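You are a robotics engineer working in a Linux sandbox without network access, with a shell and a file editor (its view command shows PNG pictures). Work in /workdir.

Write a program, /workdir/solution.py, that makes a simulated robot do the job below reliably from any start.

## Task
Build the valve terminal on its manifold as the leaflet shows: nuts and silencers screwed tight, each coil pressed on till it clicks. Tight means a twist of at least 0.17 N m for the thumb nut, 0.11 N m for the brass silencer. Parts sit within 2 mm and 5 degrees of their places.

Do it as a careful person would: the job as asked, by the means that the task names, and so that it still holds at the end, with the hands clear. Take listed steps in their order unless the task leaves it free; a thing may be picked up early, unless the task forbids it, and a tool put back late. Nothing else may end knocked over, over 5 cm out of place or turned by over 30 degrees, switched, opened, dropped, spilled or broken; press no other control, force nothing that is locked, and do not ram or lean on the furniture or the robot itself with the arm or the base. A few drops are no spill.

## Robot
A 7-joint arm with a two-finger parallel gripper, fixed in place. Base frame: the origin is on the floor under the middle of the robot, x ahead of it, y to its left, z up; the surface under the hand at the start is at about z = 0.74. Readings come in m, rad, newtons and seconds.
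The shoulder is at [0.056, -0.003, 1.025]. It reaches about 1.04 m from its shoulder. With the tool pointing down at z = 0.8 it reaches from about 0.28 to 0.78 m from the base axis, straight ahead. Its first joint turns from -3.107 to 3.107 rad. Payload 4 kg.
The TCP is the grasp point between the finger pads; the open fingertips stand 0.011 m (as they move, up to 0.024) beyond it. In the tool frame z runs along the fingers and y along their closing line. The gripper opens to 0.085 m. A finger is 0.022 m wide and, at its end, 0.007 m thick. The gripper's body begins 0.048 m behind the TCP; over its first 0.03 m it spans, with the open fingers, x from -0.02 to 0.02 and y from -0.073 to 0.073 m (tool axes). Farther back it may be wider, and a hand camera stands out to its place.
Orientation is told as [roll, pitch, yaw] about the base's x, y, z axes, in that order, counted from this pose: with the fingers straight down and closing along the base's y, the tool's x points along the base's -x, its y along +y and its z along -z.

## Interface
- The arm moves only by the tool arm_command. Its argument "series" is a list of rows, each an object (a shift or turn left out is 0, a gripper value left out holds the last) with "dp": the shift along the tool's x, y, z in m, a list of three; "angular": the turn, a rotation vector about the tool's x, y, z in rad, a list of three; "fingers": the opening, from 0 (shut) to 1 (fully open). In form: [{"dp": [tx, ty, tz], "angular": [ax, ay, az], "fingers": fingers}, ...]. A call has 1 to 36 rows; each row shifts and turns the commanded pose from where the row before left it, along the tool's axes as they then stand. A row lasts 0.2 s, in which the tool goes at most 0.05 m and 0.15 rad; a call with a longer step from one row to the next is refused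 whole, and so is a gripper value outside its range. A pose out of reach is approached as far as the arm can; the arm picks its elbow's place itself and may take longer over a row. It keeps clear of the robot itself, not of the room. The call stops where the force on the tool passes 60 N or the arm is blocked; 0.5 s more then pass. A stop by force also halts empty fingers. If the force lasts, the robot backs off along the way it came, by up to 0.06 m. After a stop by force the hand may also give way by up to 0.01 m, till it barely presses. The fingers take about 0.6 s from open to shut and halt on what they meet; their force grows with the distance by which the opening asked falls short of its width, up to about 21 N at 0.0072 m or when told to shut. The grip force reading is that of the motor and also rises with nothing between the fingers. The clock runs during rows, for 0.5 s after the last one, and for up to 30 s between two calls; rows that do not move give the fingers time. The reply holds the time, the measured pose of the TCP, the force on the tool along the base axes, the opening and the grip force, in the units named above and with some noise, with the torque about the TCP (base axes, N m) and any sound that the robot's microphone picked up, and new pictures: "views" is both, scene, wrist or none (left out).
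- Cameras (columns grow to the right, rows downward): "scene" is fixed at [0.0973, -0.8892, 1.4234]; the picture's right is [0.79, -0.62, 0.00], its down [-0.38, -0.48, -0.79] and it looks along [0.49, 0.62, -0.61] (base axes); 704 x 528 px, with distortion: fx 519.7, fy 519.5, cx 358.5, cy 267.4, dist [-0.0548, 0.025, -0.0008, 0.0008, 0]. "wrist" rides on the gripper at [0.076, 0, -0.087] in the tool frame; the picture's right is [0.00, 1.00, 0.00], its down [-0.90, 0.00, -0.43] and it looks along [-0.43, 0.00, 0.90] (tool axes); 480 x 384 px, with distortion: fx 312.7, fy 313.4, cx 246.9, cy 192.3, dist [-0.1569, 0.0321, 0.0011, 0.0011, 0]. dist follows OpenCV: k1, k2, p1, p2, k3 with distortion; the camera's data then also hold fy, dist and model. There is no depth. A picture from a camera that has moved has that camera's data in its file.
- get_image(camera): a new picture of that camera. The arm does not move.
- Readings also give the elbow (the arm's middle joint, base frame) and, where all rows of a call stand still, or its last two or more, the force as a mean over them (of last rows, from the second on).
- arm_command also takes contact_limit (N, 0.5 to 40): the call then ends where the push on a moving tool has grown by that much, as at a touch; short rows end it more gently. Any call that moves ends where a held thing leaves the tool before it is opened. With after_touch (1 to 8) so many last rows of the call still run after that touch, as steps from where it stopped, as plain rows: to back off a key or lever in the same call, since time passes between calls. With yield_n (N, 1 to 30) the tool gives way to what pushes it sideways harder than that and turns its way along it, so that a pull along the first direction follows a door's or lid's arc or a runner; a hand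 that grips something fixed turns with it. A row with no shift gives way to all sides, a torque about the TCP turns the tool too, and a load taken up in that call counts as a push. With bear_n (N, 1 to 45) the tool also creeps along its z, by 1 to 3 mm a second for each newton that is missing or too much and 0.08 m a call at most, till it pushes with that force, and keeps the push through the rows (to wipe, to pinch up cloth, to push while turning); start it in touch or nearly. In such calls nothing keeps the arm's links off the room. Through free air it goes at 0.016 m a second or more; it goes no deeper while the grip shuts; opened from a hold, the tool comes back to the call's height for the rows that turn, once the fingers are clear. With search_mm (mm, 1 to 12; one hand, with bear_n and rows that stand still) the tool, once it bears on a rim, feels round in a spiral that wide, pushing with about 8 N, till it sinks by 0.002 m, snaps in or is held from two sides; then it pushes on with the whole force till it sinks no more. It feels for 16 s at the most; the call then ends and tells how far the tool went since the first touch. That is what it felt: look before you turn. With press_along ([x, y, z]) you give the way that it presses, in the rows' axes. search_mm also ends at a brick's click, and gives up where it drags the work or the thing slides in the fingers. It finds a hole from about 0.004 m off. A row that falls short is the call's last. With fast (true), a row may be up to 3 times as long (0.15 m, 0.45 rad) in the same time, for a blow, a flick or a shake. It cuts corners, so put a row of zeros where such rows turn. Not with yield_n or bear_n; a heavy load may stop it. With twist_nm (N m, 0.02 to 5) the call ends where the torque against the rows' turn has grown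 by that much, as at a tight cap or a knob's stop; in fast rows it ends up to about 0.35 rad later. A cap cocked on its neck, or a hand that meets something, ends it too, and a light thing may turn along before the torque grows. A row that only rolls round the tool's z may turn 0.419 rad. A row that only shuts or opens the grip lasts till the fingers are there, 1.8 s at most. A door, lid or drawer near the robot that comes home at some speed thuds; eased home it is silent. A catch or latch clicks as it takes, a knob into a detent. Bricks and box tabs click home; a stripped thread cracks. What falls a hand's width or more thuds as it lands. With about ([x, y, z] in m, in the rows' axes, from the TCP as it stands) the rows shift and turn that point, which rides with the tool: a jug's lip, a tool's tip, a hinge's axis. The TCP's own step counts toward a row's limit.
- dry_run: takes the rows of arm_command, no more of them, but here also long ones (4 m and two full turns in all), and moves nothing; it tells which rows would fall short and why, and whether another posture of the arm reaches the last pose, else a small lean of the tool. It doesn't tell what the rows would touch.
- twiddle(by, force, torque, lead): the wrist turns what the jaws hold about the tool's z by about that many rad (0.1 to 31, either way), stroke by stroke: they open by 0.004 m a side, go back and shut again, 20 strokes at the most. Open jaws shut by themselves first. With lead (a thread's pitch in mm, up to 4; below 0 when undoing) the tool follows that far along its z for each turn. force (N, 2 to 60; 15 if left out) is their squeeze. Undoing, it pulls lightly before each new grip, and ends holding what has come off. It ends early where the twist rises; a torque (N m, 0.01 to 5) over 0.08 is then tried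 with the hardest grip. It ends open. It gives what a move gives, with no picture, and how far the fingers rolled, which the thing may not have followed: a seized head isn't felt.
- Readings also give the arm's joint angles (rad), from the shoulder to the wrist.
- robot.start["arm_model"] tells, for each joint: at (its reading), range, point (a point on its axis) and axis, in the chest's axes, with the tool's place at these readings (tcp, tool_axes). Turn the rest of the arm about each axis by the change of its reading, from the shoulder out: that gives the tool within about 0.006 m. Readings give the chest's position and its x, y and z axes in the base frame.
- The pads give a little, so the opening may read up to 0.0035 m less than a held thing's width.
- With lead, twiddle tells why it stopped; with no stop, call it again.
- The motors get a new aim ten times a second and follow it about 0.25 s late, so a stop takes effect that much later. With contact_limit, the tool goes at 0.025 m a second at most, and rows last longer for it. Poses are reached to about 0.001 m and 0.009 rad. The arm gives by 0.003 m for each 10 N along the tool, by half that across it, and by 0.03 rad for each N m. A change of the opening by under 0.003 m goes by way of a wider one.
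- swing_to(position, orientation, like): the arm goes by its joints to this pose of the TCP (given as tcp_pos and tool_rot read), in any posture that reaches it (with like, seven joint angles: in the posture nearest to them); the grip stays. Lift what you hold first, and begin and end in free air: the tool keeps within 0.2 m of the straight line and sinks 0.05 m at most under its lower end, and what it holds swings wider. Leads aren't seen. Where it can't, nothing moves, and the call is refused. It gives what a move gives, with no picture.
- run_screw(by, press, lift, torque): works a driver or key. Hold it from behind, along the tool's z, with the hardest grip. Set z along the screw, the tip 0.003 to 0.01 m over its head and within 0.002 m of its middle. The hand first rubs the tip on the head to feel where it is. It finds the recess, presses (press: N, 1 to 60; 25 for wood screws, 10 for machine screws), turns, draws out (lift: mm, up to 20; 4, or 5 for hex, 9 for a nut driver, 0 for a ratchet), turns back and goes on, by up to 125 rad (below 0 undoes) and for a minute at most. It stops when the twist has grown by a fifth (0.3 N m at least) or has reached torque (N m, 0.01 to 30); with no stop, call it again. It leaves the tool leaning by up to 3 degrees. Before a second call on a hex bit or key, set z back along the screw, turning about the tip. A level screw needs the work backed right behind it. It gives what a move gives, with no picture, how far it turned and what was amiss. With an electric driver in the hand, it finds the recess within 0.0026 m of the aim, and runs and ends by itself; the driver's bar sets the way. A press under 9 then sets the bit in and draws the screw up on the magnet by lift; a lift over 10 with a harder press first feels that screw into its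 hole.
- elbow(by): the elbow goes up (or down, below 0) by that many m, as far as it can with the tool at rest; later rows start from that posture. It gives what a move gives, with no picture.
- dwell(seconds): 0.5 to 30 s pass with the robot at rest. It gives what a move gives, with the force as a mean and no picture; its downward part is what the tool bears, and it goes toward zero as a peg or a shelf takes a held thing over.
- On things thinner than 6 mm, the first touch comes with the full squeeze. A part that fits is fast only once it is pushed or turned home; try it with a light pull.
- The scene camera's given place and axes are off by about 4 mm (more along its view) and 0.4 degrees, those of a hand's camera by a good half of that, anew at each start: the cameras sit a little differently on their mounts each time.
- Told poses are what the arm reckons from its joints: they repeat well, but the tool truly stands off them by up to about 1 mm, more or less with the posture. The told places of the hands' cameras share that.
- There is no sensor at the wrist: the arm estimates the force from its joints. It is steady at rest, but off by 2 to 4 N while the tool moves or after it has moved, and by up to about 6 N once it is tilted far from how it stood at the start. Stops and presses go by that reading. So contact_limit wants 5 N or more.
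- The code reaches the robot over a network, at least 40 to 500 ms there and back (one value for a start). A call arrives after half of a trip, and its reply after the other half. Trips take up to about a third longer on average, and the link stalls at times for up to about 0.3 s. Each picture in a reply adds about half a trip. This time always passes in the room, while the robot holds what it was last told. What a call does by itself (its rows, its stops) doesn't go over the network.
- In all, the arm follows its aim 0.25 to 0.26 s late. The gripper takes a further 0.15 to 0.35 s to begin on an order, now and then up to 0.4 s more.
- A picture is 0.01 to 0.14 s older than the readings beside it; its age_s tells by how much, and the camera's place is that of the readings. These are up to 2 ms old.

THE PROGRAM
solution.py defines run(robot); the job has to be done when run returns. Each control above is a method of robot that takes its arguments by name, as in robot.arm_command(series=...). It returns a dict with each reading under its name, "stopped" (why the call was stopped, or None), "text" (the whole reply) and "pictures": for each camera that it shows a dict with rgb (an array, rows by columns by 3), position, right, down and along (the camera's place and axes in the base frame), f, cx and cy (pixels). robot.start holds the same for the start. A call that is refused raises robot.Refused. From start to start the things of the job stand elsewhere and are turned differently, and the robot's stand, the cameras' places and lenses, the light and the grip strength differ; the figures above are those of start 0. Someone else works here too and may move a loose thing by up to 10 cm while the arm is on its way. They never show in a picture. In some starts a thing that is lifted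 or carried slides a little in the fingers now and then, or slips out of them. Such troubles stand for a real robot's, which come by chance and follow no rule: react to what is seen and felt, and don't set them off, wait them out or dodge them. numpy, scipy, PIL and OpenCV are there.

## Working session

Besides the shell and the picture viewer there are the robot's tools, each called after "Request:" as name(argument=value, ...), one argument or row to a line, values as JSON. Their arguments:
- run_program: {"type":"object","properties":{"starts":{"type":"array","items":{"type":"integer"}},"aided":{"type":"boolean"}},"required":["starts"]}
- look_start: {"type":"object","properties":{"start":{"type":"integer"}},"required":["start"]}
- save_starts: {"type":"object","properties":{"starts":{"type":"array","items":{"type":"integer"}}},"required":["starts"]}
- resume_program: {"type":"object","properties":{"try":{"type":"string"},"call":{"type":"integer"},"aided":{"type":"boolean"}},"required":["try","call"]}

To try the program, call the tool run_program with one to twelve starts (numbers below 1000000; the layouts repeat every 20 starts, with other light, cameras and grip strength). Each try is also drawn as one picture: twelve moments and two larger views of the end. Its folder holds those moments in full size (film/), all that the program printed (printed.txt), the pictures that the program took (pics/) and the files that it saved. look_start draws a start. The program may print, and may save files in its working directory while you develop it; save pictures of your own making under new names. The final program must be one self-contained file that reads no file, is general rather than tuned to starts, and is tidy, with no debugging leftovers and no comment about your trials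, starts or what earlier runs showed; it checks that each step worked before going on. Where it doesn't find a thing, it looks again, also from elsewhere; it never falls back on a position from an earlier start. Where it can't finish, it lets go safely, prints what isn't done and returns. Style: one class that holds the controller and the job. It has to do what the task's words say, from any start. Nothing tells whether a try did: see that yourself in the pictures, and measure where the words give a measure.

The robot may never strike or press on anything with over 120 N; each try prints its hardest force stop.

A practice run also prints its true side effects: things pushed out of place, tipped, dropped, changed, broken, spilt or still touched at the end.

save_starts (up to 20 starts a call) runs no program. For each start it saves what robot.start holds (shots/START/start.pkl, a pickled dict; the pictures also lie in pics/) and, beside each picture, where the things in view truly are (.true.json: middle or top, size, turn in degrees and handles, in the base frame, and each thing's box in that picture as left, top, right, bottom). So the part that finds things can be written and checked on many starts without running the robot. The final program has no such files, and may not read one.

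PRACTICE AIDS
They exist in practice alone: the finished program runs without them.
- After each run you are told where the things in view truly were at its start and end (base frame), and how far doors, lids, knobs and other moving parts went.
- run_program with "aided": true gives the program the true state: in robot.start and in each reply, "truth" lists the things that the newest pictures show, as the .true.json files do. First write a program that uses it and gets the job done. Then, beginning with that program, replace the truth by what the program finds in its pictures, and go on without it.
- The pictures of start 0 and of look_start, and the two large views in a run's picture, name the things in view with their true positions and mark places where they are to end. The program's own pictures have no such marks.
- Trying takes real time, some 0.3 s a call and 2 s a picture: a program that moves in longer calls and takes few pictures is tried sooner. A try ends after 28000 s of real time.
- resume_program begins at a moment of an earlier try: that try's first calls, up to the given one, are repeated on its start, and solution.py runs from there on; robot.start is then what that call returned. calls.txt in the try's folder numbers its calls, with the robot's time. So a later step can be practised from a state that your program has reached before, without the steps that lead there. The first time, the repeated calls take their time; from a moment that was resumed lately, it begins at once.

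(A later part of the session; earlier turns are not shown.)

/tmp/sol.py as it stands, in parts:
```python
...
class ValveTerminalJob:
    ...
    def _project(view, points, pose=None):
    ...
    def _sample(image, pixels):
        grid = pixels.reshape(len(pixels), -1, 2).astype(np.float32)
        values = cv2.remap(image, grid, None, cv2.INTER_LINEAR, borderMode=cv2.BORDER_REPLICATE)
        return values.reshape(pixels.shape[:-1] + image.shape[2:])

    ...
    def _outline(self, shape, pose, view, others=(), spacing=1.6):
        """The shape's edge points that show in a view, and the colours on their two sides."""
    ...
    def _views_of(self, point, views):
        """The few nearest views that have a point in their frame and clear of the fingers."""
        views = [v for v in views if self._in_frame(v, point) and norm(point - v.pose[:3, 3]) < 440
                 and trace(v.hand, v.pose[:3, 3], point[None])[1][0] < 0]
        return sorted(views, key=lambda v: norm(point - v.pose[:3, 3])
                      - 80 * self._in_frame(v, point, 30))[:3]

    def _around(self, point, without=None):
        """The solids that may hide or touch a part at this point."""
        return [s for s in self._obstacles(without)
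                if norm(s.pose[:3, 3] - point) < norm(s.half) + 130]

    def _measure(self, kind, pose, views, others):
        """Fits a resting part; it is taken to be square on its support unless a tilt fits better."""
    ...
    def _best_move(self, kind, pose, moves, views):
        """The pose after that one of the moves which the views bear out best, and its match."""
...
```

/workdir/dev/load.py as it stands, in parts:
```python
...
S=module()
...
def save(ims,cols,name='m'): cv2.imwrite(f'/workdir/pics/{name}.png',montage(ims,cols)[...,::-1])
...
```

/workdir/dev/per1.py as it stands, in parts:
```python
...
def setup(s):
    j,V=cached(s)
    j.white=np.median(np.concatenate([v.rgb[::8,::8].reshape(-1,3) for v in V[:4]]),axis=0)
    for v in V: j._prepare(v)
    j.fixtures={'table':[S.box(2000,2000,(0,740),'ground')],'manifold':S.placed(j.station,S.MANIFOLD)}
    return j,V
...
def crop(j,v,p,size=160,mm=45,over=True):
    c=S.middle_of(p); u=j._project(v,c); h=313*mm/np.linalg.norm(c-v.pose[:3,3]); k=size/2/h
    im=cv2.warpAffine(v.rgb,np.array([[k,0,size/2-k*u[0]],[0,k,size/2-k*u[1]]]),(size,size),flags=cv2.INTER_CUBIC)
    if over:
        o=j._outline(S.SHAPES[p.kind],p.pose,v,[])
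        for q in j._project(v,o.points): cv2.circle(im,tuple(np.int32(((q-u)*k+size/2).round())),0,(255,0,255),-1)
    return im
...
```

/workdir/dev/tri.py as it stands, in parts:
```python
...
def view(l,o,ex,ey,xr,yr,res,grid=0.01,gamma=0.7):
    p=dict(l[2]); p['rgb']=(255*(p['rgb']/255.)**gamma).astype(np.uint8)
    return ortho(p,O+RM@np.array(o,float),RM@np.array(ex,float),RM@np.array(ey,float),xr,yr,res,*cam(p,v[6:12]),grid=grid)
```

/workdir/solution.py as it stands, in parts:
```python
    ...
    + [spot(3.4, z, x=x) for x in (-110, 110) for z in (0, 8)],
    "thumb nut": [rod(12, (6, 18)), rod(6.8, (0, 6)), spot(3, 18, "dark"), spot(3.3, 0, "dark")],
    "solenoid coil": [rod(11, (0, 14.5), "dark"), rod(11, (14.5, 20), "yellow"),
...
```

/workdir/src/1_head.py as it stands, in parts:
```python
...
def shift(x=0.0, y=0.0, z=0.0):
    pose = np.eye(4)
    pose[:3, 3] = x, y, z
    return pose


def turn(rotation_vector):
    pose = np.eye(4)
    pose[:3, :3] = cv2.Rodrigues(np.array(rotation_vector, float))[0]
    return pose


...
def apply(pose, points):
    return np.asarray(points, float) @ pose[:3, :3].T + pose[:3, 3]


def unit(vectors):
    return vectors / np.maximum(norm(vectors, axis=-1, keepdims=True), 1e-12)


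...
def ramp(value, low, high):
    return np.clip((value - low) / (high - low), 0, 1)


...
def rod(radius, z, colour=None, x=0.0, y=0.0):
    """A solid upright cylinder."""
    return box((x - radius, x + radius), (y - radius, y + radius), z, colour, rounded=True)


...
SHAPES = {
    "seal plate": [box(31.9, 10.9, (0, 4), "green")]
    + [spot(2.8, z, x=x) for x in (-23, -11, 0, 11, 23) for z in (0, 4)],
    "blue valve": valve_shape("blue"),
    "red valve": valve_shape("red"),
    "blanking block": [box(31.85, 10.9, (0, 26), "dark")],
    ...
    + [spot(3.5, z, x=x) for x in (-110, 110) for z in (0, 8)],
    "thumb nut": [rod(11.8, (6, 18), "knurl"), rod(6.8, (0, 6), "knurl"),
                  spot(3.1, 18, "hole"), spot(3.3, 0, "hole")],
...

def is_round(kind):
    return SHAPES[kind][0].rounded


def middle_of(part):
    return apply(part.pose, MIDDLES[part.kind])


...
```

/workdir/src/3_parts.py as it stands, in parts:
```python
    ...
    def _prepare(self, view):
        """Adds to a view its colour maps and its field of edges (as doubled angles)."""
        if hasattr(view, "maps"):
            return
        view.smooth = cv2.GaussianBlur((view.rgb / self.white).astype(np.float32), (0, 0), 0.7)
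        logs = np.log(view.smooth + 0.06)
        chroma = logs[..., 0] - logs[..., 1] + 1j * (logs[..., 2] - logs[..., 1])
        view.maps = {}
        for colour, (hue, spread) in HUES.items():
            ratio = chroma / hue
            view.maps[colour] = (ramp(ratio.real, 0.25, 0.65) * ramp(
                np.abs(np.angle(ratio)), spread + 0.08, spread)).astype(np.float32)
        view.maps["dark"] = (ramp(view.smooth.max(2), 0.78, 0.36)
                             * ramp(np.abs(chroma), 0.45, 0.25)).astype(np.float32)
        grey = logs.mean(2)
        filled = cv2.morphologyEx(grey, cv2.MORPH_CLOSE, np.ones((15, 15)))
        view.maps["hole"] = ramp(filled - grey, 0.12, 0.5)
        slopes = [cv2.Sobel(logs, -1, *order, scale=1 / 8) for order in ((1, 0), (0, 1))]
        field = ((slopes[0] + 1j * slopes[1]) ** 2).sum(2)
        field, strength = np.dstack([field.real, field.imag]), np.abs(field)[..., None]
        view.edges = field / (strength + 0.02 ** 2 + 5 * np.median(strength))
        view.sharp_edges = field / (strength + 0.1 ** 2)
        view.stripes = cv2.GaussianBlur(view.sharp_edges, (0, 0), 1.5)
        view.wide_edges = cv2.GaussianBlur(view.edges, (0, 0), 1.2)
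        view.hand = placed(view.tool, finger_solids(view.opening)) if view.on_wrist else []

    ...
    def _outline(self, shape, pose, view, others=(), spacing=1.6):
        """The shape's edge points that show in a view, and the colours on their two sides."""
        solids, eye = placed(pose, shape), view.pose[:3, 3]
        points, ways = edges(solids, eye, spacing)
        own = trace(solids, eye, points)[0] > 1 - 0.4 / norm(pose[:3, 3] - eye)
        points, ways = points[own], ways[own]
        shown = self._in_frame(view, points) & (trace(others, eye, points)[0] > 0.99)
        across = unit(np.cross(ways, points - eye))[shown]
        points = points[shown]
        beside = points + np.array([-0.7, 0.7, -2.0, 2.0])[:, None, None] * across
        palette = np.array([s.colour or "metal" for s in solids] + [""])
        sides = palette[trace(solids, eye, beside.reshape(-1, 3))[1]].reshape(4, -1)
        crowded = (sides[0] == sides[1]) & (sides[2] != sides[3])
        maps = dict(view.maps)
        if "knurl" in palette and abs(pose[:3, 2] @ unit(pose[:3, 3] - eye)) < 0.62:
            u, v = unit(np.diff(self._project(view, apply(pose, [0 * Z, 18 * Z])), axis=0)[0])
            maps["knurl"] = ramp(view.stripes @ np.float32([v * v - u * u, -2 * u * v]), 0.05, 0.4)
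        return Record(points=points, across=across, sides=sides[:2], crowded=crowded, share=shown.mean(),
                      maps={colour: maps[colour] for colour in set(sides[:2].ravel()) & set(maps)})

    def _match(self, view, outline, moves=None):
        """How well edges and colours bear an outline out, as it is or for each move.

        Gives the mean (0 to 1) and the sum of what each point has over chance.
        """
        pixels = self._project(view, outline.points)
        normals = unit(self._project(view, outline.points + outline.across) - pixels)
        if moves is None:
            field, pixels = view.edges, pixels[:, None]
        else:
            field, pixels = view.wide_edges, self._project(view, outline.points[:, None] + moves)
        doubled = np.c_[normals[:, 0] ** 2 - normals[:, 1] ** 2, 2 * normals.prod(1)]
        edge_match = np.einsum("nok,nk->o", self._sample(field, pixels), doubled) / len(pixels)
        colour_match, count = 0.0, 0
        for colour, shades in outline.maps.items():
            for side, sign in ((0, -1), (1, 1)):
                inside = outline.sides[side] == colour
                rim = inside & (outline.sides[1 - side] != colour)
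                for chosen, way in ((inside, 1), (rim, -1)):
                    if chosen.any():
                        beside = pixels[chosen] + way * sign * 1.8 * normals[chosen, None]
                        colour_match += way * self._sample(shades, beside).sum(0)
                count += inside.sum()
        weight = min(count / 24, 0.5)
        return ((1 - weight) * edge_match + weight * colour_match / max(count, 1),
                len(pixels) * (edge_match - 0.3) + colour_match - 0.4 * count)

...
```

```bash
cd /workdir && cat dev/load.py dev/per1.py dev/per4.py dev/per7.py dev/collect.py; ls dev runs
```

```text
import glob,json,cv2,numpy as np,pickle,importlib.util,sys,os
sys.path.insert(0,'/workdir/dev')
from montage import montage
np.set_printoptions(precision=2,suppress=True,linewidth=170)
def module():
    src=''.join(open(f).read() for f in sorted(glob.glob('/workdir/src/[0-9]*.py')))
    open('/tmp/sol.py','w').write(src)
    sp=importlib.util.spec_from_file_location('sol','/tmp/sol.py'); m=importlib.util.module_from_spec(sp); sys.modules['sol']=m; sp.loader.exec_module(m); return m
S=module()
RUNS={int(d.split('start')[1]):d for d in sorted(glob.glob('/workdir/runs/009*')+glob.glob('/workdir/runs/010*'))}
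def pic(f):
    p=json.load(open(f[:-4]+'.json')); p['rgb']=cv2.imread(f)[...,::-1].copy(); return p
class R: pass
def truth(s):
    T={}
    for f in glob.glob(f'/workdir/shots/{s%20}/pics/*.true.json'):
        for t in json.load(open(f))['things']: T[(t['name'],tuple(t['centre']))]=t
    return list(T.values())
CAM=np.eye(4); CAM[:3,:3]=np.array([[0,1,0],[-np.cos(.4445),0,-np.sin(.4445)],[-np.sin(.4445),0,np.cos(.4445)]]).T; CAM[:3,3]=76,0,-87
def load(s,d=None,ncal=4):
    d=d or RUNS[s]; r=R(); r.start=pickle.load(open(f'/workdir/shots/{s%20}/start.pkl','rb')); r.start.setdefault('stopped',None)
    j=S.ValveTerminalJob(r); V=[]
    for f in sorted(glob.glob(d+'/pics/*_wrist.png'))[1:]:
        v=j._view(pic(f)); v.tool=v.told@np.linalg.inv(CAM); v.opening=85.; v.file=f; V.append(v)
    j.station=j._match_manifold(V[0]); j._calibrate(V[:ncal])
    for v in V: v.pose=v.told@j.mount
    j.scene=j._view(pic(d+'/pics/000_scene.png'),False)
    return j,V
def save(ims,cols,name='m'): cv2.imwrite(f'/workdir/pics/{name}.png',montage(ims,cols)[...,::-1])
MID={'seal plate':2,'blue valve':23,'red valve':23,'blanking block':13,'clamp bar':4,'thumb nut':9,'solenoid coil':13.5,'brass silencer':21}
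def tpose(t):
    yaw=np.radians(t['yaw']+(0 if t['name']=='clamp bar' else 90))
    return S.shift(*np.array(t['centre'])*1000)@S.turn(yaw*S.Z)@S.shift(z=-MID[t['name']])
_C={}
def cached(s):
    f=f'/tmp/c{s}.pkl'
    j=S.ValveTerminalJob.__new__(S.ValveTerminalJob)
    if not os.path.exists(f):
        j,V=load(s); pickle.dump((j.station,j.mount,[vars(v) for v in V],vars(j.scene)),open(f,'wb'))
    r=R(); r.start=pickle.load(open(f'/workdir/shots/{s%20}/start.pkl','rb')); r.start.setdefault('stopped',None)
    j=S.ValveTerminalJob(r); j.station,j.mount,V,sc=pickle.load(open(f,'rb')); j.scene=S.Record(**sc)
    return j,[S.Record(**v) for v in V]
from load import *
import time
def setup(s):
    j,V=cached(s)
    j.white=np.median(np.concatenate([v.rgb[::8,::8].reshape(-1,3) for v in V[:4]]),axis=0)
    for v in V: j._prepare(v)
    j.fixtures={'table':[S.box(2000,2000,(0,740),'ground')],'manifold':S.placed(j.station,S.MANIFOLD)}
    return j,V
def draw(j,v,parts,scale=2,img=None):
    im=cv2.resize(v.rgb,None,fx=scale,fy=scale,interpolation=cv2.INTER_CUBIC) if img is None else img
    for p in parts:
        if np.linalg.norm(p.pose[:3,3]-v.pose[:3,3])>2900: continue
        sh=p.shape if hasattr(p,'shape') else S.SHAPES[p.kind]
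        o=j._outline(sh,p.pose,v,[])
        for u in j._project(v,o.points): cv2.circle(im,tuple(np.int32(((u+.5)*scale-.5).round())),0,(255,0,255),-1)
        if len(o.points) and hasattr(p,'match'): cv2.putText(im,f'{p.match:.2f}',tuple(np.int32(j._project(v,o.points).max(0)*scale)),0,.4,(255,0,0))
    return im
def crop(j,v,p,size=160,mm=45,over=True):
    c=S.middle_of(p); u=j._project(v,c); h=313*mm/np.linalg.norm(c-v.pose[:3,3]); k=size/2/h
    im=cv2.warpAffine(v.rgb,np.array([[k,0,size/2-k*u[0]],[0,k,size/2-k*u[1]]]),(size,size),flags=cv2.INTER_CUBIC)
    if over:
        o=j._outline(S.SHAPES[p.kind],p.pose,v,[])
        for q in j._project(v,o.points): cv2.circle(im,tuple(np.int32(((q-u)*k+size/2).round())),0,(255,0,255),-1)
    return im
if __name__=='__main__':
    E={}; rng=np.random.default_rng(0); ims=[]
    for s in (1,2,6,11,13,14):
        j,V=setup(s)
        for t in truth(s):
            if t['name'] not in MID or t['tilt']>0: continue
            P=tpose(t); k=t['name']; c=S.apply(P,S.MIDDLES[k]); vs=j._views_of(c,V)[:2]
            if len(vs)<2: continue
            P0=S.shift(*rng.normal(0,1.2,3))@P@S.turn(rng.normal(0,.03,3))
            t0=time.time(); p=j._measure(k,P0,vs,j._around(c)); dt=time.time()-t0
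            d=np.linalg.inv(P)@p.pose; e=S.middle_of(p)-c
            E.setdefault(k,[]).append(np.r_[e,np.degrees(np.arccos(min(1,d[2,2]))),np.degrees(S.rotation_of(d)[2]),p.match,dt])
            if np.linalg.norm(e)>1.8 or d[2,2]<.999 or p.match<.4:
                print(s,k,E[k][-1]); ims+= [crop(j,v,p) for v in vs]
    for k,e in E.items(): e=np.array(e); print(k,len(e),'mean',e.mean(0),'std',e.std(0))
    if ims: save(ims,10)
from per1 import *
import sys
from multiprocessing import Pool
def one(s):
    ims=[]; out=[]
    j,V=setup(s); V=V[:15]; j._prepare(j.scene); j.fixtures['neighbours']=S.placed(j.station,S.NEIGHBOURS)
    N={}; log=[]; orig=j._identify
    def ident(k,v,px,vs):
        p=orig(k,v,px,vs); N[k]=N.get(k,0)+1

        if p and p.match<=S.FAIR_MATCH[k]: log.append(p)
        return p
    j._identify=ident
    t0=time.time(); j._take_stock(V,j.scene); dt=time.time()-t0
    T=[t for t in truth(s) if t['name'] in MID]
    line=f'{s} {dt:.0f}s '
    for k,n in S.NEEDED.items():
        P=[p for p in j.parts if p.kind==k]; rej=[p.match for p in log if p.kind==k]
        line+=f'| {k[:5]} {len(P)}{"" if len(P)==n else "!!"} {min([p.match for p in P],default=0):.2f}/{max(rej,default=0):.2f} n{N.get(k)}'
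        for p in P:
            c=S.middle_of(p); ts=[t for t in T if t['name']==k]
            t=min(ts,key=lambda t:np.linalg.norm(np.array(t['centre'])*1000-c),default=None); e=np.linalg.norm(np.array(t['centre'])*1000-c) if t else 999
            tilt=np.degrees(np.arccos(np.clip(p.pose[2,2],-1,1)))
            bad=False
            if e<30:
                bad= e>3.5 or abs(tilt-t['tilt'])>5 or ('valve' in k and p.pose[:3,0]@tpose(t)[:3,0]<.9)
                if bad: out.append(f'   {k} {c.round()} err {e:.1f} tilt {tilt:.0f}/{t["tilt"]} m {p.match:.2f}')
            if bad or (e>=30 and (len(P)>n or tilt>5 or p.match<.6)):
                im=crop(j,j._views_of(c,V)[0],p,130,30 if S.is_round(k) else 45); cv2.putText(im,f'{s} {k[:6]} {p.match:.2f}',(2,10),0,.4,(255,0,0)); ims.append(im)
        for t in T:
            if t['name']==k and not any(np.linalg.norm(np.array(t['centre'])*1000-S.middle_of(p))<30 for p in P): out.append(f'   MISSED {k} {t["centre"]} {t["tilt"]}')
    pickle.dump((j.parts,j.fixtures),open(f'/tmp/map{s}.pkl','wb'))
    return '\n'.join([line]+out),ims
if __name__=='__main__':
    cv2.setNumThreads(1)
    ims=[]
    with Pool(2) as P:
        for o,i in P.imap(one,[int(a) for a in sys.argv[1:]] or sorted(RUNS)): print(o); ims+=i
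    if ims: save(ims,12)
from per1 import *
ims=[]
for s,k,c,vi in ((3,'thumb nut',(715,-189,752),None),(11,'thumb nut',(476,-151,752),None),(11,'thumb nut',(476,-151,752),(15,16)),(11,'thumb nut',(476,-151,752),(17,18)),(0,'thumb nut',(754,-572,749),None),(14,'thumb nut',(896,-94,749),None),(9,'thumb nut',(26,-563,749),None),(3,'solenoid coil',(568,19,756),None)):
    j,V=setup(s); c=np.array(c,float); V=V[:15] if vi is None else [V[i] for i in vi]
    vs=j._views_of(c,V); orig=j._measure; L=[]
    def m(*a): p=orig(*a); L.append(p); return p
    j._measure=m
    best=j._identify(k,vs[0],j._project(vs[0],c),V)
    print(s,k,len(vs),[(round(float(np.degrees(np.arccos(np.clip(p.pose[2,2],-1,1))))),round(float(p.match),2),round(float(p.merit)),round(float(np.linalg.norm(S.middle_of(p)-c)),1)) for p in L])
    p=best or (L and L[0]) or S.Record(kind=k,pose=S.shift(*c))
    ims+=[crop(j,vs[0],p,190,25,False)]+[crop(j,v,p,190,25) for v in (vs*3)[:3]]
save(ims,8)


import pickle
class Dev(ValveTerminalJob):
    def __init__(s,robot):
        s.truth={}; s.log=[]; super().__init__(robot); s.tag='cal'; s.add(robot.start)
    def add(s,r):
        for t in r.get('truth',[]): s.truth[(t['name'],tuple(t['centre']))]=t
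    def _snap(s):
        s._note(s.robot.dwell(seconds=0.5))
        r=s.robot.get_image(camera='wrist'); s.add(r)
        v=s._view(r['pictures']['wrist']); v.tag=s.tag; s.log.append(v)
        print(s.tag,s.reply['time'],s.tool[:3,3].round(),'q',np.round(s.reply['joint angles'],2),np.round(s._wrist(s.tool),2),'lag',round(norm(s.tool[:3,3]-s.aim[:3,3]),1))
        return v
    def _note(s,r):
        if r['stopped'] or 'reach' in r['text']: print('!!',r['stopped'],[l for l in r['text'].split('\n') if 'reach' in l])
        return super()._note(r)
def browns(j,views):
    P=[]
    for v in views:
        c=cv2.blur(v.rgb,(3,3))/np.median(views[4].rgb[:240],axis=(0,1)); r,g,b=c.transpose(2,0,1)
        m=(b<0.54*r)&(b>0.34*r)&(g<0.79*r)&(g>0.6*r)&(r>0.4)
        n,l,st,ce=cv2.connectedComponentsWithStats(cv2.erode(m.astype(np.uint8),np.ones((5,5))))
        for k in range(1,n):
            if st[k,4]>90:
                p=j._at_height(v,ce[k],768)[0]; q=apply(inv(j.station),p)
                if abs(q[1])<470 and not(q[0]>195 and abs(q[1])<260) and q[0]<320: P.append(p)
    out=[]
    P=np.array(P).reshape(-1,3)
    while len(P) and len(out)<2:
        c=norm(P[:,None]-P,axis=2)<22; k=c.sum(1).argmax(); out.append(P[c[k]].mean(0)); P=P[~c[k]]
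    return out
def run(robot):
    j=Dev(robot); np.set_printoptions(precision=3,suppress=True)
    views=j._find_station()
    print('station',j.station[:3,3],rotation_of(j.station),j.mount[:3,3],rotation_of(j.mount)*1000,j._calibrate(views))
    j.tag='survey'
    for x,y in ((-170,0),(-170,190),(-170,380),(20,400),(200,350),(60,210),(60,-200),(210,-330),(20,-380),(-170,-380),(-170,-190)):
        if not j._look(apply(j.station,(x,y,TABLE)),310): print('no look',x,y)
    T=[t for t in j.truth.values() if t['name'] in SHAPES and t['name'] not in('seal plate',)]
    T+=[dict(name='brass silencer',centre=p/1000,tilt=5) for p in browns(j,j.log)]
    pos=j.tool[:3,3]
    while T:
        t=min(T,key=lambda t:norm(np.array(t['centre'])*1000-pos)); T.remove(t); pos=np.array(t['centre'])*1000
        j.tag=t['name']; v=j._look(np.r_[pos[:2],752],205)
        if not v: print('no look',t); continue
        if t['name']=='thumb nut' or t['tilt']>2: j._look(np.r_[pos[:2],752],205,unlike=[v])
    sc=j._view(robot.start['pictures']['scene'],False); sc.tag='scene'
    for v in j.log+[sc]: v.rgb=cv2.imencode('.png',v.rgb)[1]
    pickle.dump(dict(views=j.log,scene=sc,truth=list(j.truth.values()),station=j.station,mount=j.mount),open('data.pkl','wb'))
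    print(' '*1600)
dev:
a.png
b.png
ba.py
base.py
cal0.pkl
calib.py
col.py
collect.py
ex1.py
ex2.py
ex3.py
ex4.py
ex5.py
ex6.py
geo.py
load.py
m0.png
m12.png
m16.png
m4.png
m8.png
mech.py
montage.py
per1.py
per2.py
per3.py
per4.py
per5.py
per6.py
per7.py
tri.py

runs:
002_start1
003_start0
004_start0
005_start11
005_start16
005_start2
006_start0
007_start0
008_start0
009_start1
010_start0
010_start10
010_start11
010_start13
010_start14
010_start16
010_start2
010_start3
010_start6
010_start9
```

```bash
cd /workdir && export OMP_NUM_THREADS=1 OPENBLAS_NUM_THREADS=1 && timeout 500 python dev/per4.py
```

```text
0 24s | seal  5 0.72/0.00 n5| clamp 1 0.85/0.00 n3| blue  2 0.82/0.00 n2| red v 2 0.76/0.00 n2| brass 2 0.84/0.00 n2| solen 4 0.75/0.00 n27| blank 1 0.74/0.33 n24| thumb 2 0.82/0.27 n33
1 26s | seal  5 0.71/0.00 n5| clamp 1 0.82/0.00 n1| blue  2 0.76/0.00 n2| red v 2 0.76/0.00 n2| brass 2 0.77/0.00 n2| solen 4 0.67/0.06 n26| blank 1 0.65/0.32 n19| thumb 2 0.82/0.26 n26
2 23s | seal  5 0.66/0.00 n9| clamp 1 0.76/0.00 n1| blue  2 0.71/0.00 n2| red v 2 0.73/0.00 n2| brass 2 0.73/0.00 n2| solen 4 0.73/0.00 n21| blank 1 0.75/0.14 n17| thumb 2 0.74/0.15 n25
3 22s | seal  5 0.70/0.00 n5| clamp 2!! 0.79/0.00 n2| blue  2 0.77/0.00 n2| red v 2 0.81/0.00 n2| brass 2 0.82/0.00 n2| solen 3!! 0.75/0.41 n20| blank 1 0.72/0.22 n18| thumb 1!! 0.81/0.39 n26
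   MISSED solenoid coil [0.568, 0.019, 0.756] 66
   MISSED thumb nut [0.715, -0.189, 0.752] 90
6 20s | seal  5 0.69/0.00 n5| clamp 1 0.80/0.00 n1| blue  2 0.80/0.00 n3| red v 2 0.81/0.00 n2| brass 2 0.87/0.00 n2| solen 4 0.70/0.32 n23| blank 1 0.75/0.18 n19| thumb 2 0.68/0.35 n32
9 21s | seal  5 0.70/0.00 n5| clamp 1 0.78/0.00 n2| blue  2 0.73/0.00 n2| red v 2 0.71/0.00 n2| brass 2 0.75/0.00 n2| solen 4 0.75/0.36 n36| blank 1 0.82/0.39 n27| thumb 2 0.75/0.41 n29
10 22s | seal  5 0.70/0.00 n5| clamp 1 0.84/0.00 n1| blue  2 0.78/0.00 n3| red v 2 0.79/0.00 n2| brass 2 0.82/0.00 n2| solen 4 0.73/0.00 n20| blank 1 0.70/0.18 n16| thumb 2 0.87/0.31 n27
   solenoid coil [364.  43. 756.] err 3.6 tilt 0/0 m 0.76
11 24s | seal  5 0.69/0.00 n5| clamp 1 0.80/0.00 n2| blue  2 0.75/0.00 n2| red v 2 0.75/0.00 n2| brass 2 0.84/0.00 n2| solen 4 0.67/0.00 n23| blank 1 0.80/0.17 n16| thumb 1!! 0.86/0.33 n29
   MISSED thumb nut [0.476, -0.151, 0.752] 90
13 23s | seal  5 0.73/0.00 n5| clamp 1 0.87/0.00 n1| blue  2 0.76/0.00 n2| red v 2 0.78/0.00 n2| brass 2 0.77/0.00 n2| solen 4 0.77/0.33 n23| blank 1 0.70/0.19 n17| thumb 2 0.74/0.24 n31
14 19s | seal  5 0.70/0.00 n5| clamp 1 0.79/0.00 n1| blue  2 0.71/0.00 n2| red v 2 0.80/0.00 n2| brass 2 0.84/0.00 n2| solen 4 0.72/0.00 n20| blank 1 0.76/0.41 n16| thumb 2 0.77/0.28 n25
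16 24s | seal  5 0.70/0.00 n5| clamp 1 0.80/0.00 n1| blue  2 0.72/0.00 n2| red v 2 0.75/0.00 n2| brass 2 0.63/0.29 n4| solen 4 0.71/0.13 n19| blank 1 0.78/0.27 n12| thumb 2 0.75/0.25 n25
```

```bash
cd /workdir && export OMP_NUM_THREADS=1 OPENBLAS_NUM_THREADS=1 && cp pics/m.png pics/m4.png && timeout 500 python dev/per7.py
```

```text
3 thumb nut 2 [(0, 0.44, 15, 13.8), (41, 0.43, 16, 12.5), (141, 0.38, -5, 13.1), (135, 0.31, 2, 6.4)]
11 thumb nut 3 []
11 thumb nut 2 [(43, 0.25, -62, 13.8)]
11 thumb nut 2 [(51, 0.32, -56, 13.3), (0, 0.28, -8, 12.6)]
0 thumb nut 1 [(0, 0.9, 55, 1.2), (42, 0.89, 53, 7.5), (41, 0.89, 53, 7.4), (166, 0.82, 54, 4.2), (163, 0.81, 53, 6.1)]
14 thumb nut 1 [(0, 0.96, 65, 1.1), (180, 0.79, 47, 1.3), (168, 0.83, 54, 5.2)]
9 thumb nut 3 [(0, 0.79, 99, 0.8), (47, 0.73, 70, 7.0), (46, 0.55, 12, 6.8), (45, 0.75, 77, 6.9), (180, 0.66, 35, 0.9), (180, 0.66, 35, 1.0)]
3 solenoid coil 3 [(90, 0.4, 51, 3.7), (51, 0.26, -76, 9.6), (50, 0.39, 21, 1.7), (0, 0.24, -109, 8.7), (90, 0.13, -233, 8.5)]
```

View /workdir/pics/m.png

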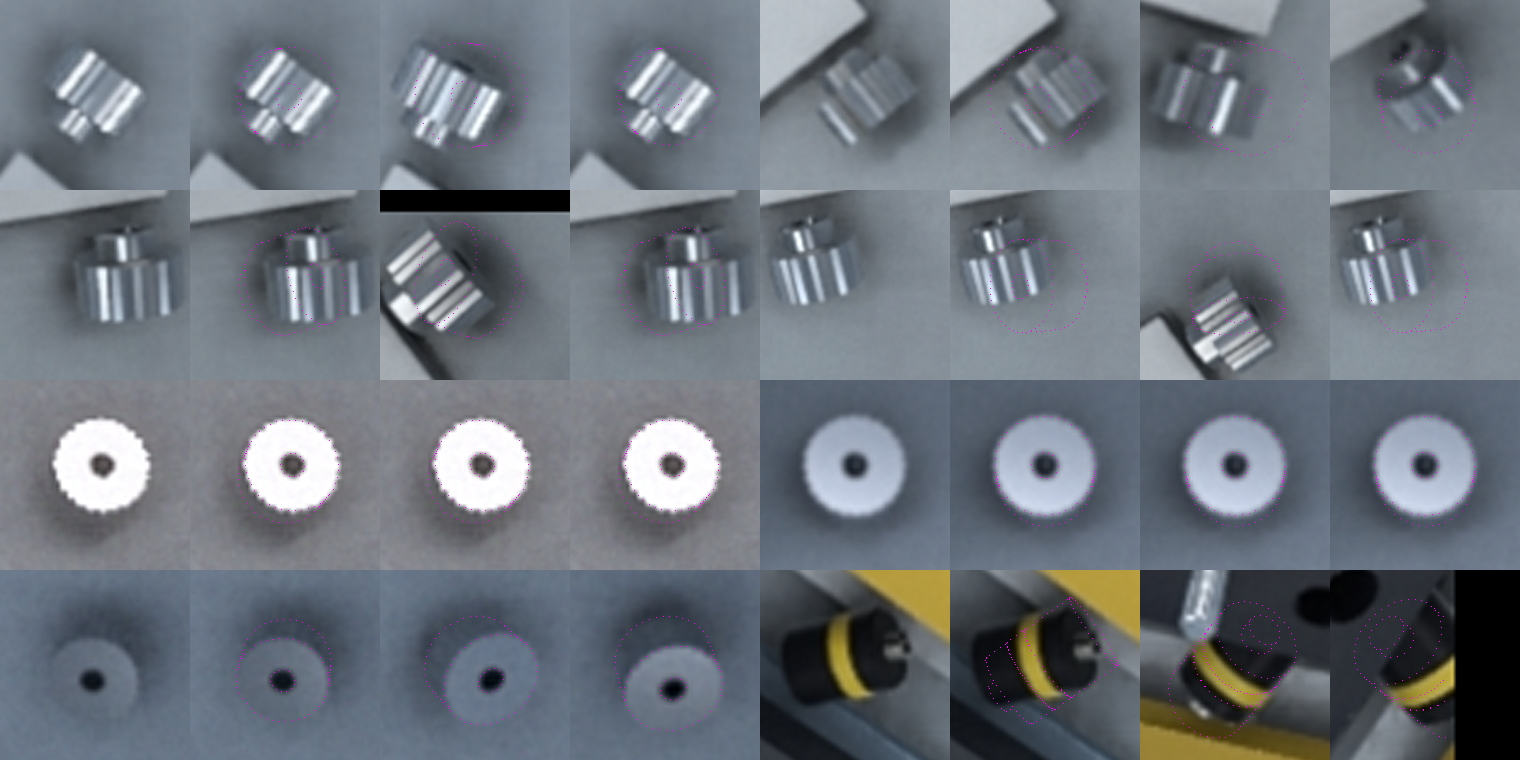

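View /workdir/pics/m4.png

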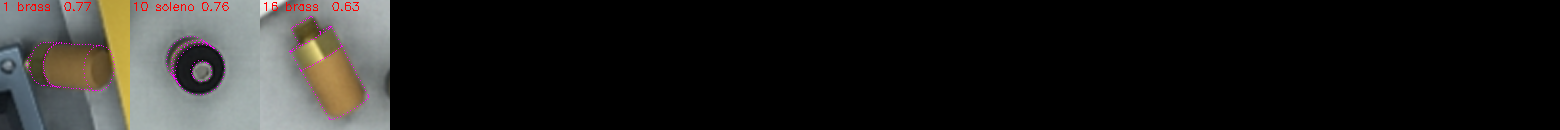

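```bash
cd /workdir && export OMP_NUM_THREADS=1 OPENBLAS_NUM_THREADS=1 && cat > dev/per8.py <<'EOF'
from per1 import *
ims=[]
for s,k,c,vi in ((3,'thumb nut',(715,-189,752),None),(11,'thumb nut',(476,-151,752),None),(11,'thumb nut',(476,-151,752),(15,16)),(11,'thumb nut',(476,-151,752),(17,18))):
    j,V=setup(s); c=np.array(c,float); V=V[:15] if vi is None else [V[i] for i in vi]
    vs=j._views_of(c,V); others=j._around(c)
    ticks=np.linspace(-1,1,13)*8.5; grid=np.stack(np.meshgrid(ticks,ticks,[0]),-1).reshape(-1,3)
    L=[]
    for a in np.arange(32)*np.pi/16:
        pose=S.shift(*c)@S.turn(a*S.Z)@S.turn(np.pi/2*S.Y)@S.shift(z=-9)
        p,m=j._best_move(k,pose,grid,vs[:1]); L.append((m,a,p))
    print(s,[round(float(l[0]),2) for l in L])
    R=[j._measure(k,l[2],vs,others) for l in sorted(L,key=lambda l:-l[0])[:5]]
    print([(round(float(np.degrees(np.arccos(np.clip(p.pose[2,2],-1,1))))),round(float(p.match),2),round(float(p.merit)),(S.middle_of(p)-c).round(1)) for p in R])
    p=max(R,key=lambda p:p.merit)
    v=vs[0]; o=j._outline(S.SHAPES[k],p.pose,v,[])
    for m in ('knurl',):
        w=S.Record(**vars(v)); w.rgb=np.uint8(np.dstack([o.maps.get(m,v.maps['dark'])]*3)*255); ims.append(crop(j,w,p,190,25))
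    ims+=[crop(j,v,p,190,25) for v in (vs*3)[:3]]
save(ims,8)
EOF
timeout 500 python dev/per8.py
```

```text
3 [0.22, 0.2, 0.15, 0.16, 0.14, 0.14, 0.21, 0.19, 0.25, 0.2, 0.16, 0.13, 0.11, 0.11, 0.15, 0.19, 0.23, 0.21, 0.16, 0.15, 0.12, 0.13, 0.15, 0.23, 0.27, 0.22, 0.17, 0.14, 0.11, 0.11, 0.14, 0.19]
[(90, 0.31, -24, array([-0.3, -0.6, -0.3])), (90, 0.27, -55, array([ 0. , -6.7, -0.3])), (90, 0.31, -25, array([-0.3, -0.6, -0.3])), (90, 0.18, -98, array([ 0.3,  1.8, -0.3])), (90, 0.31, -25, array([-0.3, -0.6, -0.3]))]
11 [0.21, 0.16, 0.15, 0.11, 0.12, 0.13, 0.15, 0.17, 0.18, 0.16, 0.14, 0.12, 0.08, 0.08, 0.17, 0.17, 0.25, 0.19, 0.14, 0.13, 0.16, 0.15, 0.15, 0.15, 0.15, 0.15, 0.14, 0.11, 0.09, 0.1, 0.16, 0.15]
[(90, 0.32, -41, array([ 0.3,  1.2, -0. ])), (90, 0.22, -102, array([-5.9,  1.4, -0. ])), (90, 0.32, -42, array([ 0.3,  1.2, -0. ])), (90, 0.15, -186, array([-5.8, -3.8, -0. ])), (90, 0.1, -220, array([-0.5, -3.8, -0. ]))]
11 [0.15, 0.17, 0.19, 0.17, 0.14, 0.14, 0.19, 0.23, 0.19, 0.16, 0.13, 0.11, 0.1, 0.11, 0.16, 0.16, 0.21, 0.19, 0.21, 0.18, 0.12, 0.17, 0.18, 0.22, 0.19, 0.16, 0.14, 0.12, 0.09, 0.13, 0.18, 0.17]
[(90, 0.15, -115, array([-1.7,  5.7, -0. ])), (90, 0.18, -122, array([-3.4,  6. , -0. ])), (90, 0.18, -91, array([-1.2,  8.2, -0. ])), (90, 0.28, -53, array([ 0.1,  0.7, -0. ])), (90, 0.15, -116, array([-1.7,  5.8, -0. ]))]
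11 [0.15, 0.12, 0.11, 0.12, 0.07, 0.09, 0.14, 0.14, 0.22, 0.17, 0.13, 0.1, 0.07, 0.1, 0.18, 0.18, 0.17, 0.16, 0.16, 0.12, 0.06, 0.1, 0.16, 0.16, 0.19, 0.16, 0.14, 0.11, 0.09, 0.1, 0.14, 0.15]
[(90, 0.14, -137, array([-5. ,  4.4, -0. ])), (90, 0.11, -105, array([-4.2,  4.6, -0. ])), (90, 0.09, -133, array([-5.5,  4.3, -0. ])), (90, 0.19, -77, array([-7.2,  2.4, -0. ])), (90, 0.24, -74, array([ 0.2,  1.4, -0. ]))]
```

View /workdir/pics/m.png

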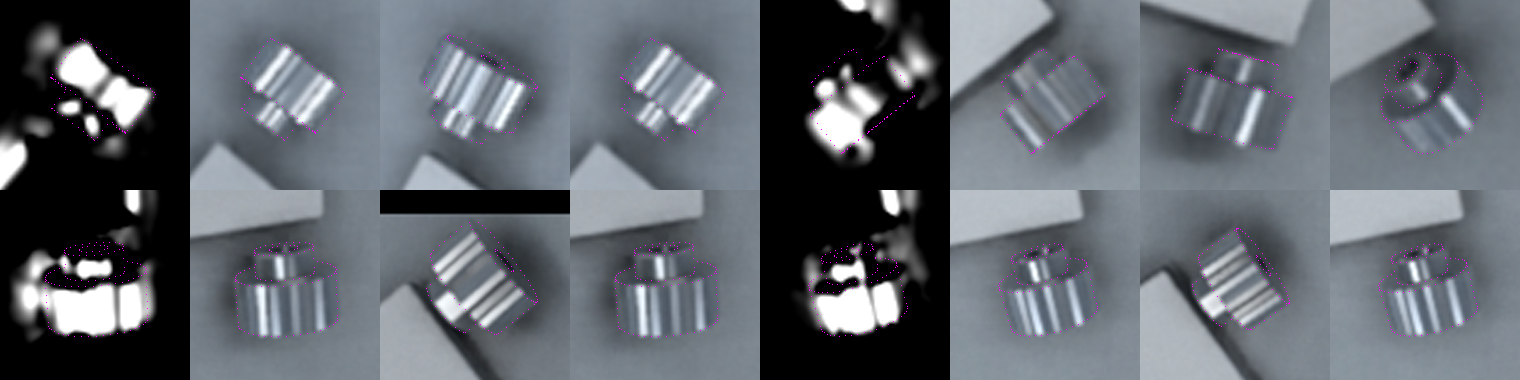

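```bash
cd /workdir && export OMP_NUM_THREADS=1 OPENBLAS_NUM_THREADS=1 && python - <<'EOF'
import re
p='src/3_parts.py'; s=open(p).read()
s=s.replace("""        view.stripes = cv2.GaussianBlur(view.sharp_edges, (0, 0), 1.5)
""","""        fine = grey - cv2.GaussianBlur(grey, (0, 0), 1.5)
        field = (cv2.Sobel(fine, -1, 1, 0) + 1j * cv2.Sobel(fine, -1, 0, 1)) ** 2
        field /= cv2.GaussianBlur(np.abs(field), (0, 0), 1.2) + 8 * np.median(np.abs(field)) + 0.003
        view.stripes = cv2.GaussianBlur(np.dstack([field.real, field.imag]), (0, 0), 1.0)
""")
s=s.replace("""        maps = dict(view.maps)
        if "knurl" in palette and abs(pose[:3, 2] @ unit(pose[:3, 3] - eye)) < 0.62:
            u, v = unit(np.diff(self._project(view, apply(pose, [0 * Z, 18 * Z])), axis=0)[0])
            maps["knurl"] = ramp(view.stripes @ np.float32([v * v - u * u, -2 * u * v]), 0.05, 0.4)
        return Record(points=points, across=across, sides=sides[:2], crowded=crowded, share=shown.mean(),
                      maps={colour: maps[colour] for colour in set(sides[:2].ravel()) & set(maps)})
""","""        side_on = abs(pose[:3, 2] @ unit(pose[:3, 3] - eye)) < 0.7
        maps = {colour: view.maps[colour] for colour in set(sides[:2].ravel()) & set(view.maps)}
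        return Record(points=points, across=across, sides=sides[:2], crowded=crowded, maps=maps,
                      share=shown.mean(), knurl=solids[0] if side_on and "knurl" in palette else None)

    def _knurl_match(self, view, head, moves):
        \"\"\"How much more the grooves show on a nut's head, seen from its side, than around it.\"\"\"
        centre, axis = head.pose[:3, 3], head.pose[:3, 2]
        sideways = unit(np.cross(axis, view.pose[:3, 3] - centre))
        u, v = (g.ravel() for g in np.meshgrid(np.linspace(-0.9, 0.9, 11), np.linspace(-0.7, 0.7, 5)))
        inner = np.c_[u, np.sqrt(1 - u * u), v] * head.half
        beyond = [inner[:11] * (1, 1, 0) + (0, 0, z) for z in (-10, 10)]
        beside = [np.c_[[x] * 5, [0] * 5, inner[::11, 2]] for x in (-17, 17)]
        points = np.vstack([inner] + beyond + beside) @ [sideways, np.cross(sideways, axis), axis]
        u, v = unit(np.diff(self._project(view, centre + np.outer((-6, 6), axis)), axis=0)[0])
        grooves = self._sample(view.stripes, self._project(view, centre + points[:, None] + moves))
        grooves = ramp(grooves @ (v * v - u * u, -2 * u * v), 0.0, 0.5)
        return grooves[:len(inner)].mean(0) - grooves[len(inner):].mean(0)
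""")
s=s.replace("""        colour_match, count = 0.0, 0
""","""        if outline.knurl:
            grooves = self._knurl_match(view, outline.knurl, [(0, 0, 0)] if moves is None else moves)
            match = 0.8 * edge_match + 0.7 * grooves
            return match, len(pixels) * (match - 0.3)
        colour_match, count = 0.0, 0
""")
open(p,'w').write(s)
p='src/1_head.py'; s=open(p).read()
s=s.replace('''rod(6.8, (0, 6), "knurl")''','''rod(6.8, (0, 6))''')
open(p,'w').write(s)
p='dev/per8.py'; s=open(p).read()
s=s.replace("np.uint8(np.dstack([o.maps.get(m,v.maps['dark'])]*3)*255)","np.uint8(np.dstack([np.clip(np.linalg.norm(v.stripes,axis=2)*2,0,1)]*3)*255)")
open(p,'w').write(s)
EOF
timeout 500 python dev/per8.py; cp pics/m.png pics/m8.png; timeout 500 python dev/per7.py
```

```text
3 [0.39, 0.37, 0.31, 0.25, 0.25, 0.31, 0.41, 0.53, 0.63, 0.63, 0.49, 0.31, 0.22, 0.23, 0.26, 0.3, 0.38, 0.42, 0.32, 0.23, 0.24, 0.38, 0.45, 0.59, 0.66, 0.57, 0.48, 0.3, 0.19, 0.2, 0.23, 0.34]
[(90, 0.76, 93, array([ 2.8, -0.3, -0.3])), (90, 0.77, 113, array([-3.7, -6.6, -0.3])), (90, 0.78, 116, array([ 3.2, -6.2, -0.3])), (90, 0.71, 82, array([-4.1, -0.6, -0.3])), (90, 0.7, 80, array([-4.2, -0.8, -0.3]))]
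11 [0.56, 0.59, 0.49, 0.36, 0.22, 0.27, 0.34, 0.41, 0.45, 0.3, 0.25, 0.21, 0.14, 0.29, 0.56, 0.61, 0.62, 0.56, 0.45, 0.35, 0.28, 0.31, 0.34, 0.41, 0.47, 0.4, 0.29, 0.21, 0.22, 0.32, 0.42, 0.53]
[(90, 0.79, 180, array([ 0.3,  0.8, -0. ])), (90, 0.29, -1, array([ 4.3,  7.4, -0. ])), (90, 0.69, 119, array([-5.7,  0.3, -0. ])), (90, 0.79, 180, array([ 0.3,  0.8, -0. ])), (90, 0.69, 119, array([-5.7,  0.3, -0. ]))]
11 [0.6, 0.59, 0.47, 0.32, 0.19, 0.23, 0.27, 0.26, 0.25, 0.32, 0.3, 0.23, 0.2, 0.36, 0.56, 0.6, 0.7, 0.65, 0.49, 0.31, 0.12, 0.21, 0.25, 0.23, 0.28, 0.32, 0.32, 0.27, 0.21, 0.35, 0.46, 0.52]
[(90, 0.85, 128, array([-0. ,  0.7, -0. ])), (90, 0.85, 128, array([-0. ,  0.7, -0. ])), (85, 0.8, 123, array([-5. ,  2.9, -1.4])), (90, 0.85, 128, array([-0. ,  0.8, -0. ])), (90, 0.83, 123, array([-5.7,  0.4, -0. ]))]
11 [0.55, 0.5, 0.41, 0.28, 0.15, 0.16, 0.23, 0.23, 0.35, 0.3, 0.25, 0.12, 0.13, 0.27, 0.47, 0.58, 0.65, 0.58, 0.49, 0.28, 0.1, 0.11, 0.19, 0.26, 0.38, 0.38, 0.37, 0.21, 0.21, 0.31, 0.48, 0.54]
[(90, 0.82, 123, array([ 0.3,  1.1, -0. ])), (90, 0.81, 120, array([ 0.3,  0.9, -0. ])), (90, 0.81, 121, array([ 0.2,  1. , -0. ])), (90, 0.81, 125, array([-5.5,  0.4, -0. ])), (90, 0.81, 125, array([-5.5,  0.6, -0. ]))]
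3 thumb nut 2 [(90, 0.75, 90, 3.0), (90, 0.77, 112, 7.6), (42, 0.39, 8, 8.3), (90, 0.15, -37, 7.6), (90, 0.71, 83, 4.1)]
11 thumb nut 3 [(90, 0.79, 180, 0.8), (90, 0.69, 118, 5.7), (90, 0.29, 2, 8.4), (90, 0.69, 121, 5.7), (86, 0.29, -1, 1.7), (90, 0.69, 119, 5.7)]
11 thumb nut 2 [(99, 0.77, 111, 4.8), (90, 0.73, 104, 6.6), (90, 0.6, 72, 3.7), (77, 0.27, -7, 3.8), (83, 0.82, 126, 5.6)]
11 thumb nut 2 [(90, 0.82, 123, 1.1), (90, 0.81, 124, 5.5), (90, 0.11, -51, 10.5), (90, 0.81, 121, 1.0)]
0 thumb nut 1 [(0, 0.9, 55, 1.2), (42, 0.89, 53, 7.5), (41, 0.89, 53, 7.4), (166, 0.81, 54, 4.1), (164, 0.81, 53, 6.0)]
14 thumb nut 1 [(0, 0.96, 65, 1.1), (180, 0.79, 47, 1.3), (169, 0.83, 54, 5.2)]
9 thumb nut 3 [(0, 0.79, 99, 0.8), (47, 0.57, 53, 7.0), (46, 0.54, 39, 6.8), (45, 0.75, 77, 6.9), (180, 0.66, 35, 1.0), (180, 0.66, 36, 1.0)]
3 solenoid coil 3 [(90, 0.4, 51, 3.7), (51, 0.26, -76, 9.6), (50, 0.39, 21, 1.7), (0, 0.24, -109, 8.7), (90, 0.13, -233, 8.5)]
```

View /workdir/pics/m8.png

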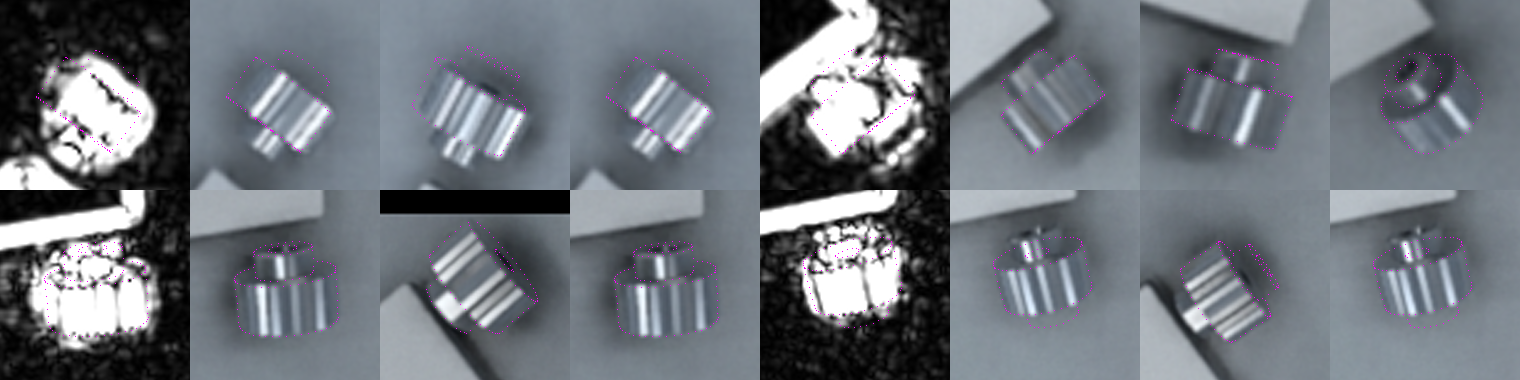

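```bash
cd /workdir && export OMP_NUM_THREADS=1 OPENBLAS_NUM_THREADS=1 && python - <<'EOF'
p='src/3_parts.py'; s=open(p).read()
a=s.index("    def _knurl_match"); b=s.index("    def _match(")
s=s[:a]+'''    def _knurl_match(self, view, head, moves):
        """How much more a nut, seen from its side, shows lengthwise stripes than its surround."""
        centre, axis = head.pose[:3, 3], head.pose[:3, 2]
        sideways = unit(np.cross(axis, view.pose[:3, 3] - centre))
        frame = np.array([sideways, np.cross(sideways, axis), axis])
        u, v = unit(np.diff(self._project(view, centre + np.outer((-6, 6), axis)), axis=0)[0])
        total = 0.0
        for weight, radius, across, along in KNURL_PATCHES:
            x, z = (grid.ravel() for grid in np.meshgrid(across, along))
            points = centre + np.c_[x, np.sqrt(np.maximum(radius ** 2 - x * x, 0)), z] @ frame
            stripes = self._sample(view.stripes, self._project(view, points[:, None] + moves))
            total += weight * ramp(stripes @ (v * v - u * u, -2 * u * v), 0.0, 0.5).mean(0)
        return total

'''+s[b:]
s=s.replace("match = 0.8 * edge_match + 0.7 * grooves","match = 0.8 * edge_match + 0.65 * grooves")
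open(p,'w').write(s)
p='src/1_head.py'; s=open(p).read()
s=s.replace('''

def is_round(kind):''','''
# Patches on and around a nut's side: weight, radius, and offsets across and along from its head.
KNURL_PATCHES = ((0.75, 12, np.linspace(-11, 11, 12), (-4, -2, 0, 2, 4)),
                 (0.35, 6.8, (-4, -2, 0, 2, 4), (-8.5, -9.5, -10.5)),
                 (-0.35, 6.8, (-4, -2, 0, 2, 4), (8.5, 9.5, 10.5)),
                 (-0.3, 0, (-10.5, 10.5), (-11, -9.5, 9.5, 11)),
                 (-0.45, 0, (-16.5, -15, 15, 16.5), (-4, 0, 4)))


def is_round(kind):''')
open(p,'w').write(s)
EOF
timeout 500 python dev/per8.py; cp pics/m.png pics/m8.png; timeout 500 python dev/per7.py
```

```text
3 [0.35, 0.35, 0.33, 0.27, 0.22, 0.31, 0.43, 0.44, 0.39, 0.38, 0.35, 0.32, 0.15, 0.19, 0.21, 0.29, 0.35, 0.37, 0.32, 0.19, 0.18, 0.28, 0.35, 0.57, 0.64, 0.59, 0.44, 0.33, 0.22, 0.19, 0.28, 0.33]
[(90, 0.67, 74, array([-4.1, -0.7, -0.3])), (90, 0.67, 72, array([-4.2, -0.8, -0.3])), (90, 0.75, 93, array([ 2.8, -0.3, -0.3])), (90, 0.36, 15, array([-4. , -0.6, -0.3])), (90, 0.67, 71, array([-4.2, -0.9, -0.3]))]
11 [0.42, 0.38, 0.4, 0.34, 0.23, 0.28, 0.26, 0.3, 0.33, 0.27, 0.25, 0.2, 0.12, 0.33, 0.5, 0.52, 0.53, 0.5, 0.44, 0.43, 0.33, 0.29, 0.35, 0.36, 0.35, 0.32, 0.24, 0.19, 0.17, 0.31, 0.49, 0.42]
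[(90, 0.5, 51, array([ 0.3,  7.9, -0. ])), (90, 0.43, 31, array([ 0.5,  7.5, -0. ])), (90, 0.69, 143, array([ 0.3,  0.8, -0. ])), (90, 0.08, -77, array([ 4.3,  7.5, -0. ])), (90, 0.27, -9, array([ 1.3,  9. , -0. ]))]
11 [0.47, 0.47, 0.48, 0.34, 0.18, 0.22, 0.23, 0.28, 0.27, 0.27, 0.31, 0.27, 0.22, 0.37, 0.58, 0.67, 0.76, 0.65, 0.46, 0.3, 0.13, 0.18, 0.25, 0.3, 0.32, 0.25, 0.28, 0.19, 0.16, 0.35, 0.51, 0.48]
[(90, 0.8, 118, array([-0. ,  0.7, -0. ])), (90, 0.7, 98, array([ 0. ,  3.3, -0. ])), (90, 0.8, 118, array([-0. ,  0.7, -0. ])), (90, 0.57, 66, array([-0.8,  3.4, -0. ])), (90, 0.38, 20, array([-0.1,  1.2, -0. ]))]
11 [0.46, 0.41, 0.42, 0.32, 0.1, 0.13, 0.24, 0.19, 0.33, 0.31, 0.28, 0.14, 0.19, 0.26, 0.48, 0.66, 0.73, 0.69, 0.54, 0.32, 0.1, 0.14, 0.22, 0.31, 0.46, 0.43, 0.3, 0.2, 0.16, 0.28, 0.41, 0.46]
[(90, 0.82, 124, array([ 0.3,  1.1, -0. ])), (90, 0.82, 124, array([ 0.3,  1.1, -0. ])), (90, 0.81, 123, array([ 0.3,  1. , -0. ])), (90, 0.62, 77, array([ 0.7, -0.7, -0. ])), (90, 0.39, 21, array([ 1.4,  1. , -0. ]))]
3 thumb nut 2 [(90, 0.68, 75, 4.1), (43, 0.43, 17, 8.9), (90, 0.35, 11, 4.1), (90, 0.51, 48, 7.5)]
11 thumb nut 3 [(90, 0.5, 46, 7.7), (89, 0.21, -29, 8.6), (90, 0.27, -9, 9.0), (44, 0.29, -28, 11.8), (86, 0.43, 46, 6.3), (90, 0.35, 19, 10.2)]
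11 thumb nut 2 [(90, 0.68, 92, 3.7), (90, 0.36, 16, 3.2), (90, 0.46, 41, 7.6)]
11 thumb nut 2 [(90, 0.82, 124, 1.1), (90, 0.36, 14, 1.5), (90, 0.52, 54, 5.5)]
0 thumb nut 1 [(0, 0.9, 55, 1.2), (42, 0.89, 53, 7.5), (41, 0.89, 53, 7.4), (166, 0.81, 54, 4.1), (164, 0.81, 53, 6.0)]
14 thumb nut 1 [(0, 0.96, 65, 1.1), (180, 0.79, 47, 1.3), (169, 0.83, 54, 5.2)]
9 thumb nut 3 [(0, 0.79, 99, 0.8), (47, 0.54, 45, 6.9), (45, 0.5, 26, 6.7), (45, 0.75, 77, 6.9), (180, 0.66, 35, 1.0), (180, 0.66, 36, 1.0)]
3 solenoid coil 3 [(90, 0.4, 51, 3.7), (51, 0.26, -76, 9.6), (50, 0.39, 21, 1.7), (0, 0.24, -109, 8.7), (90, 0.13, -233, 8.5)]
```

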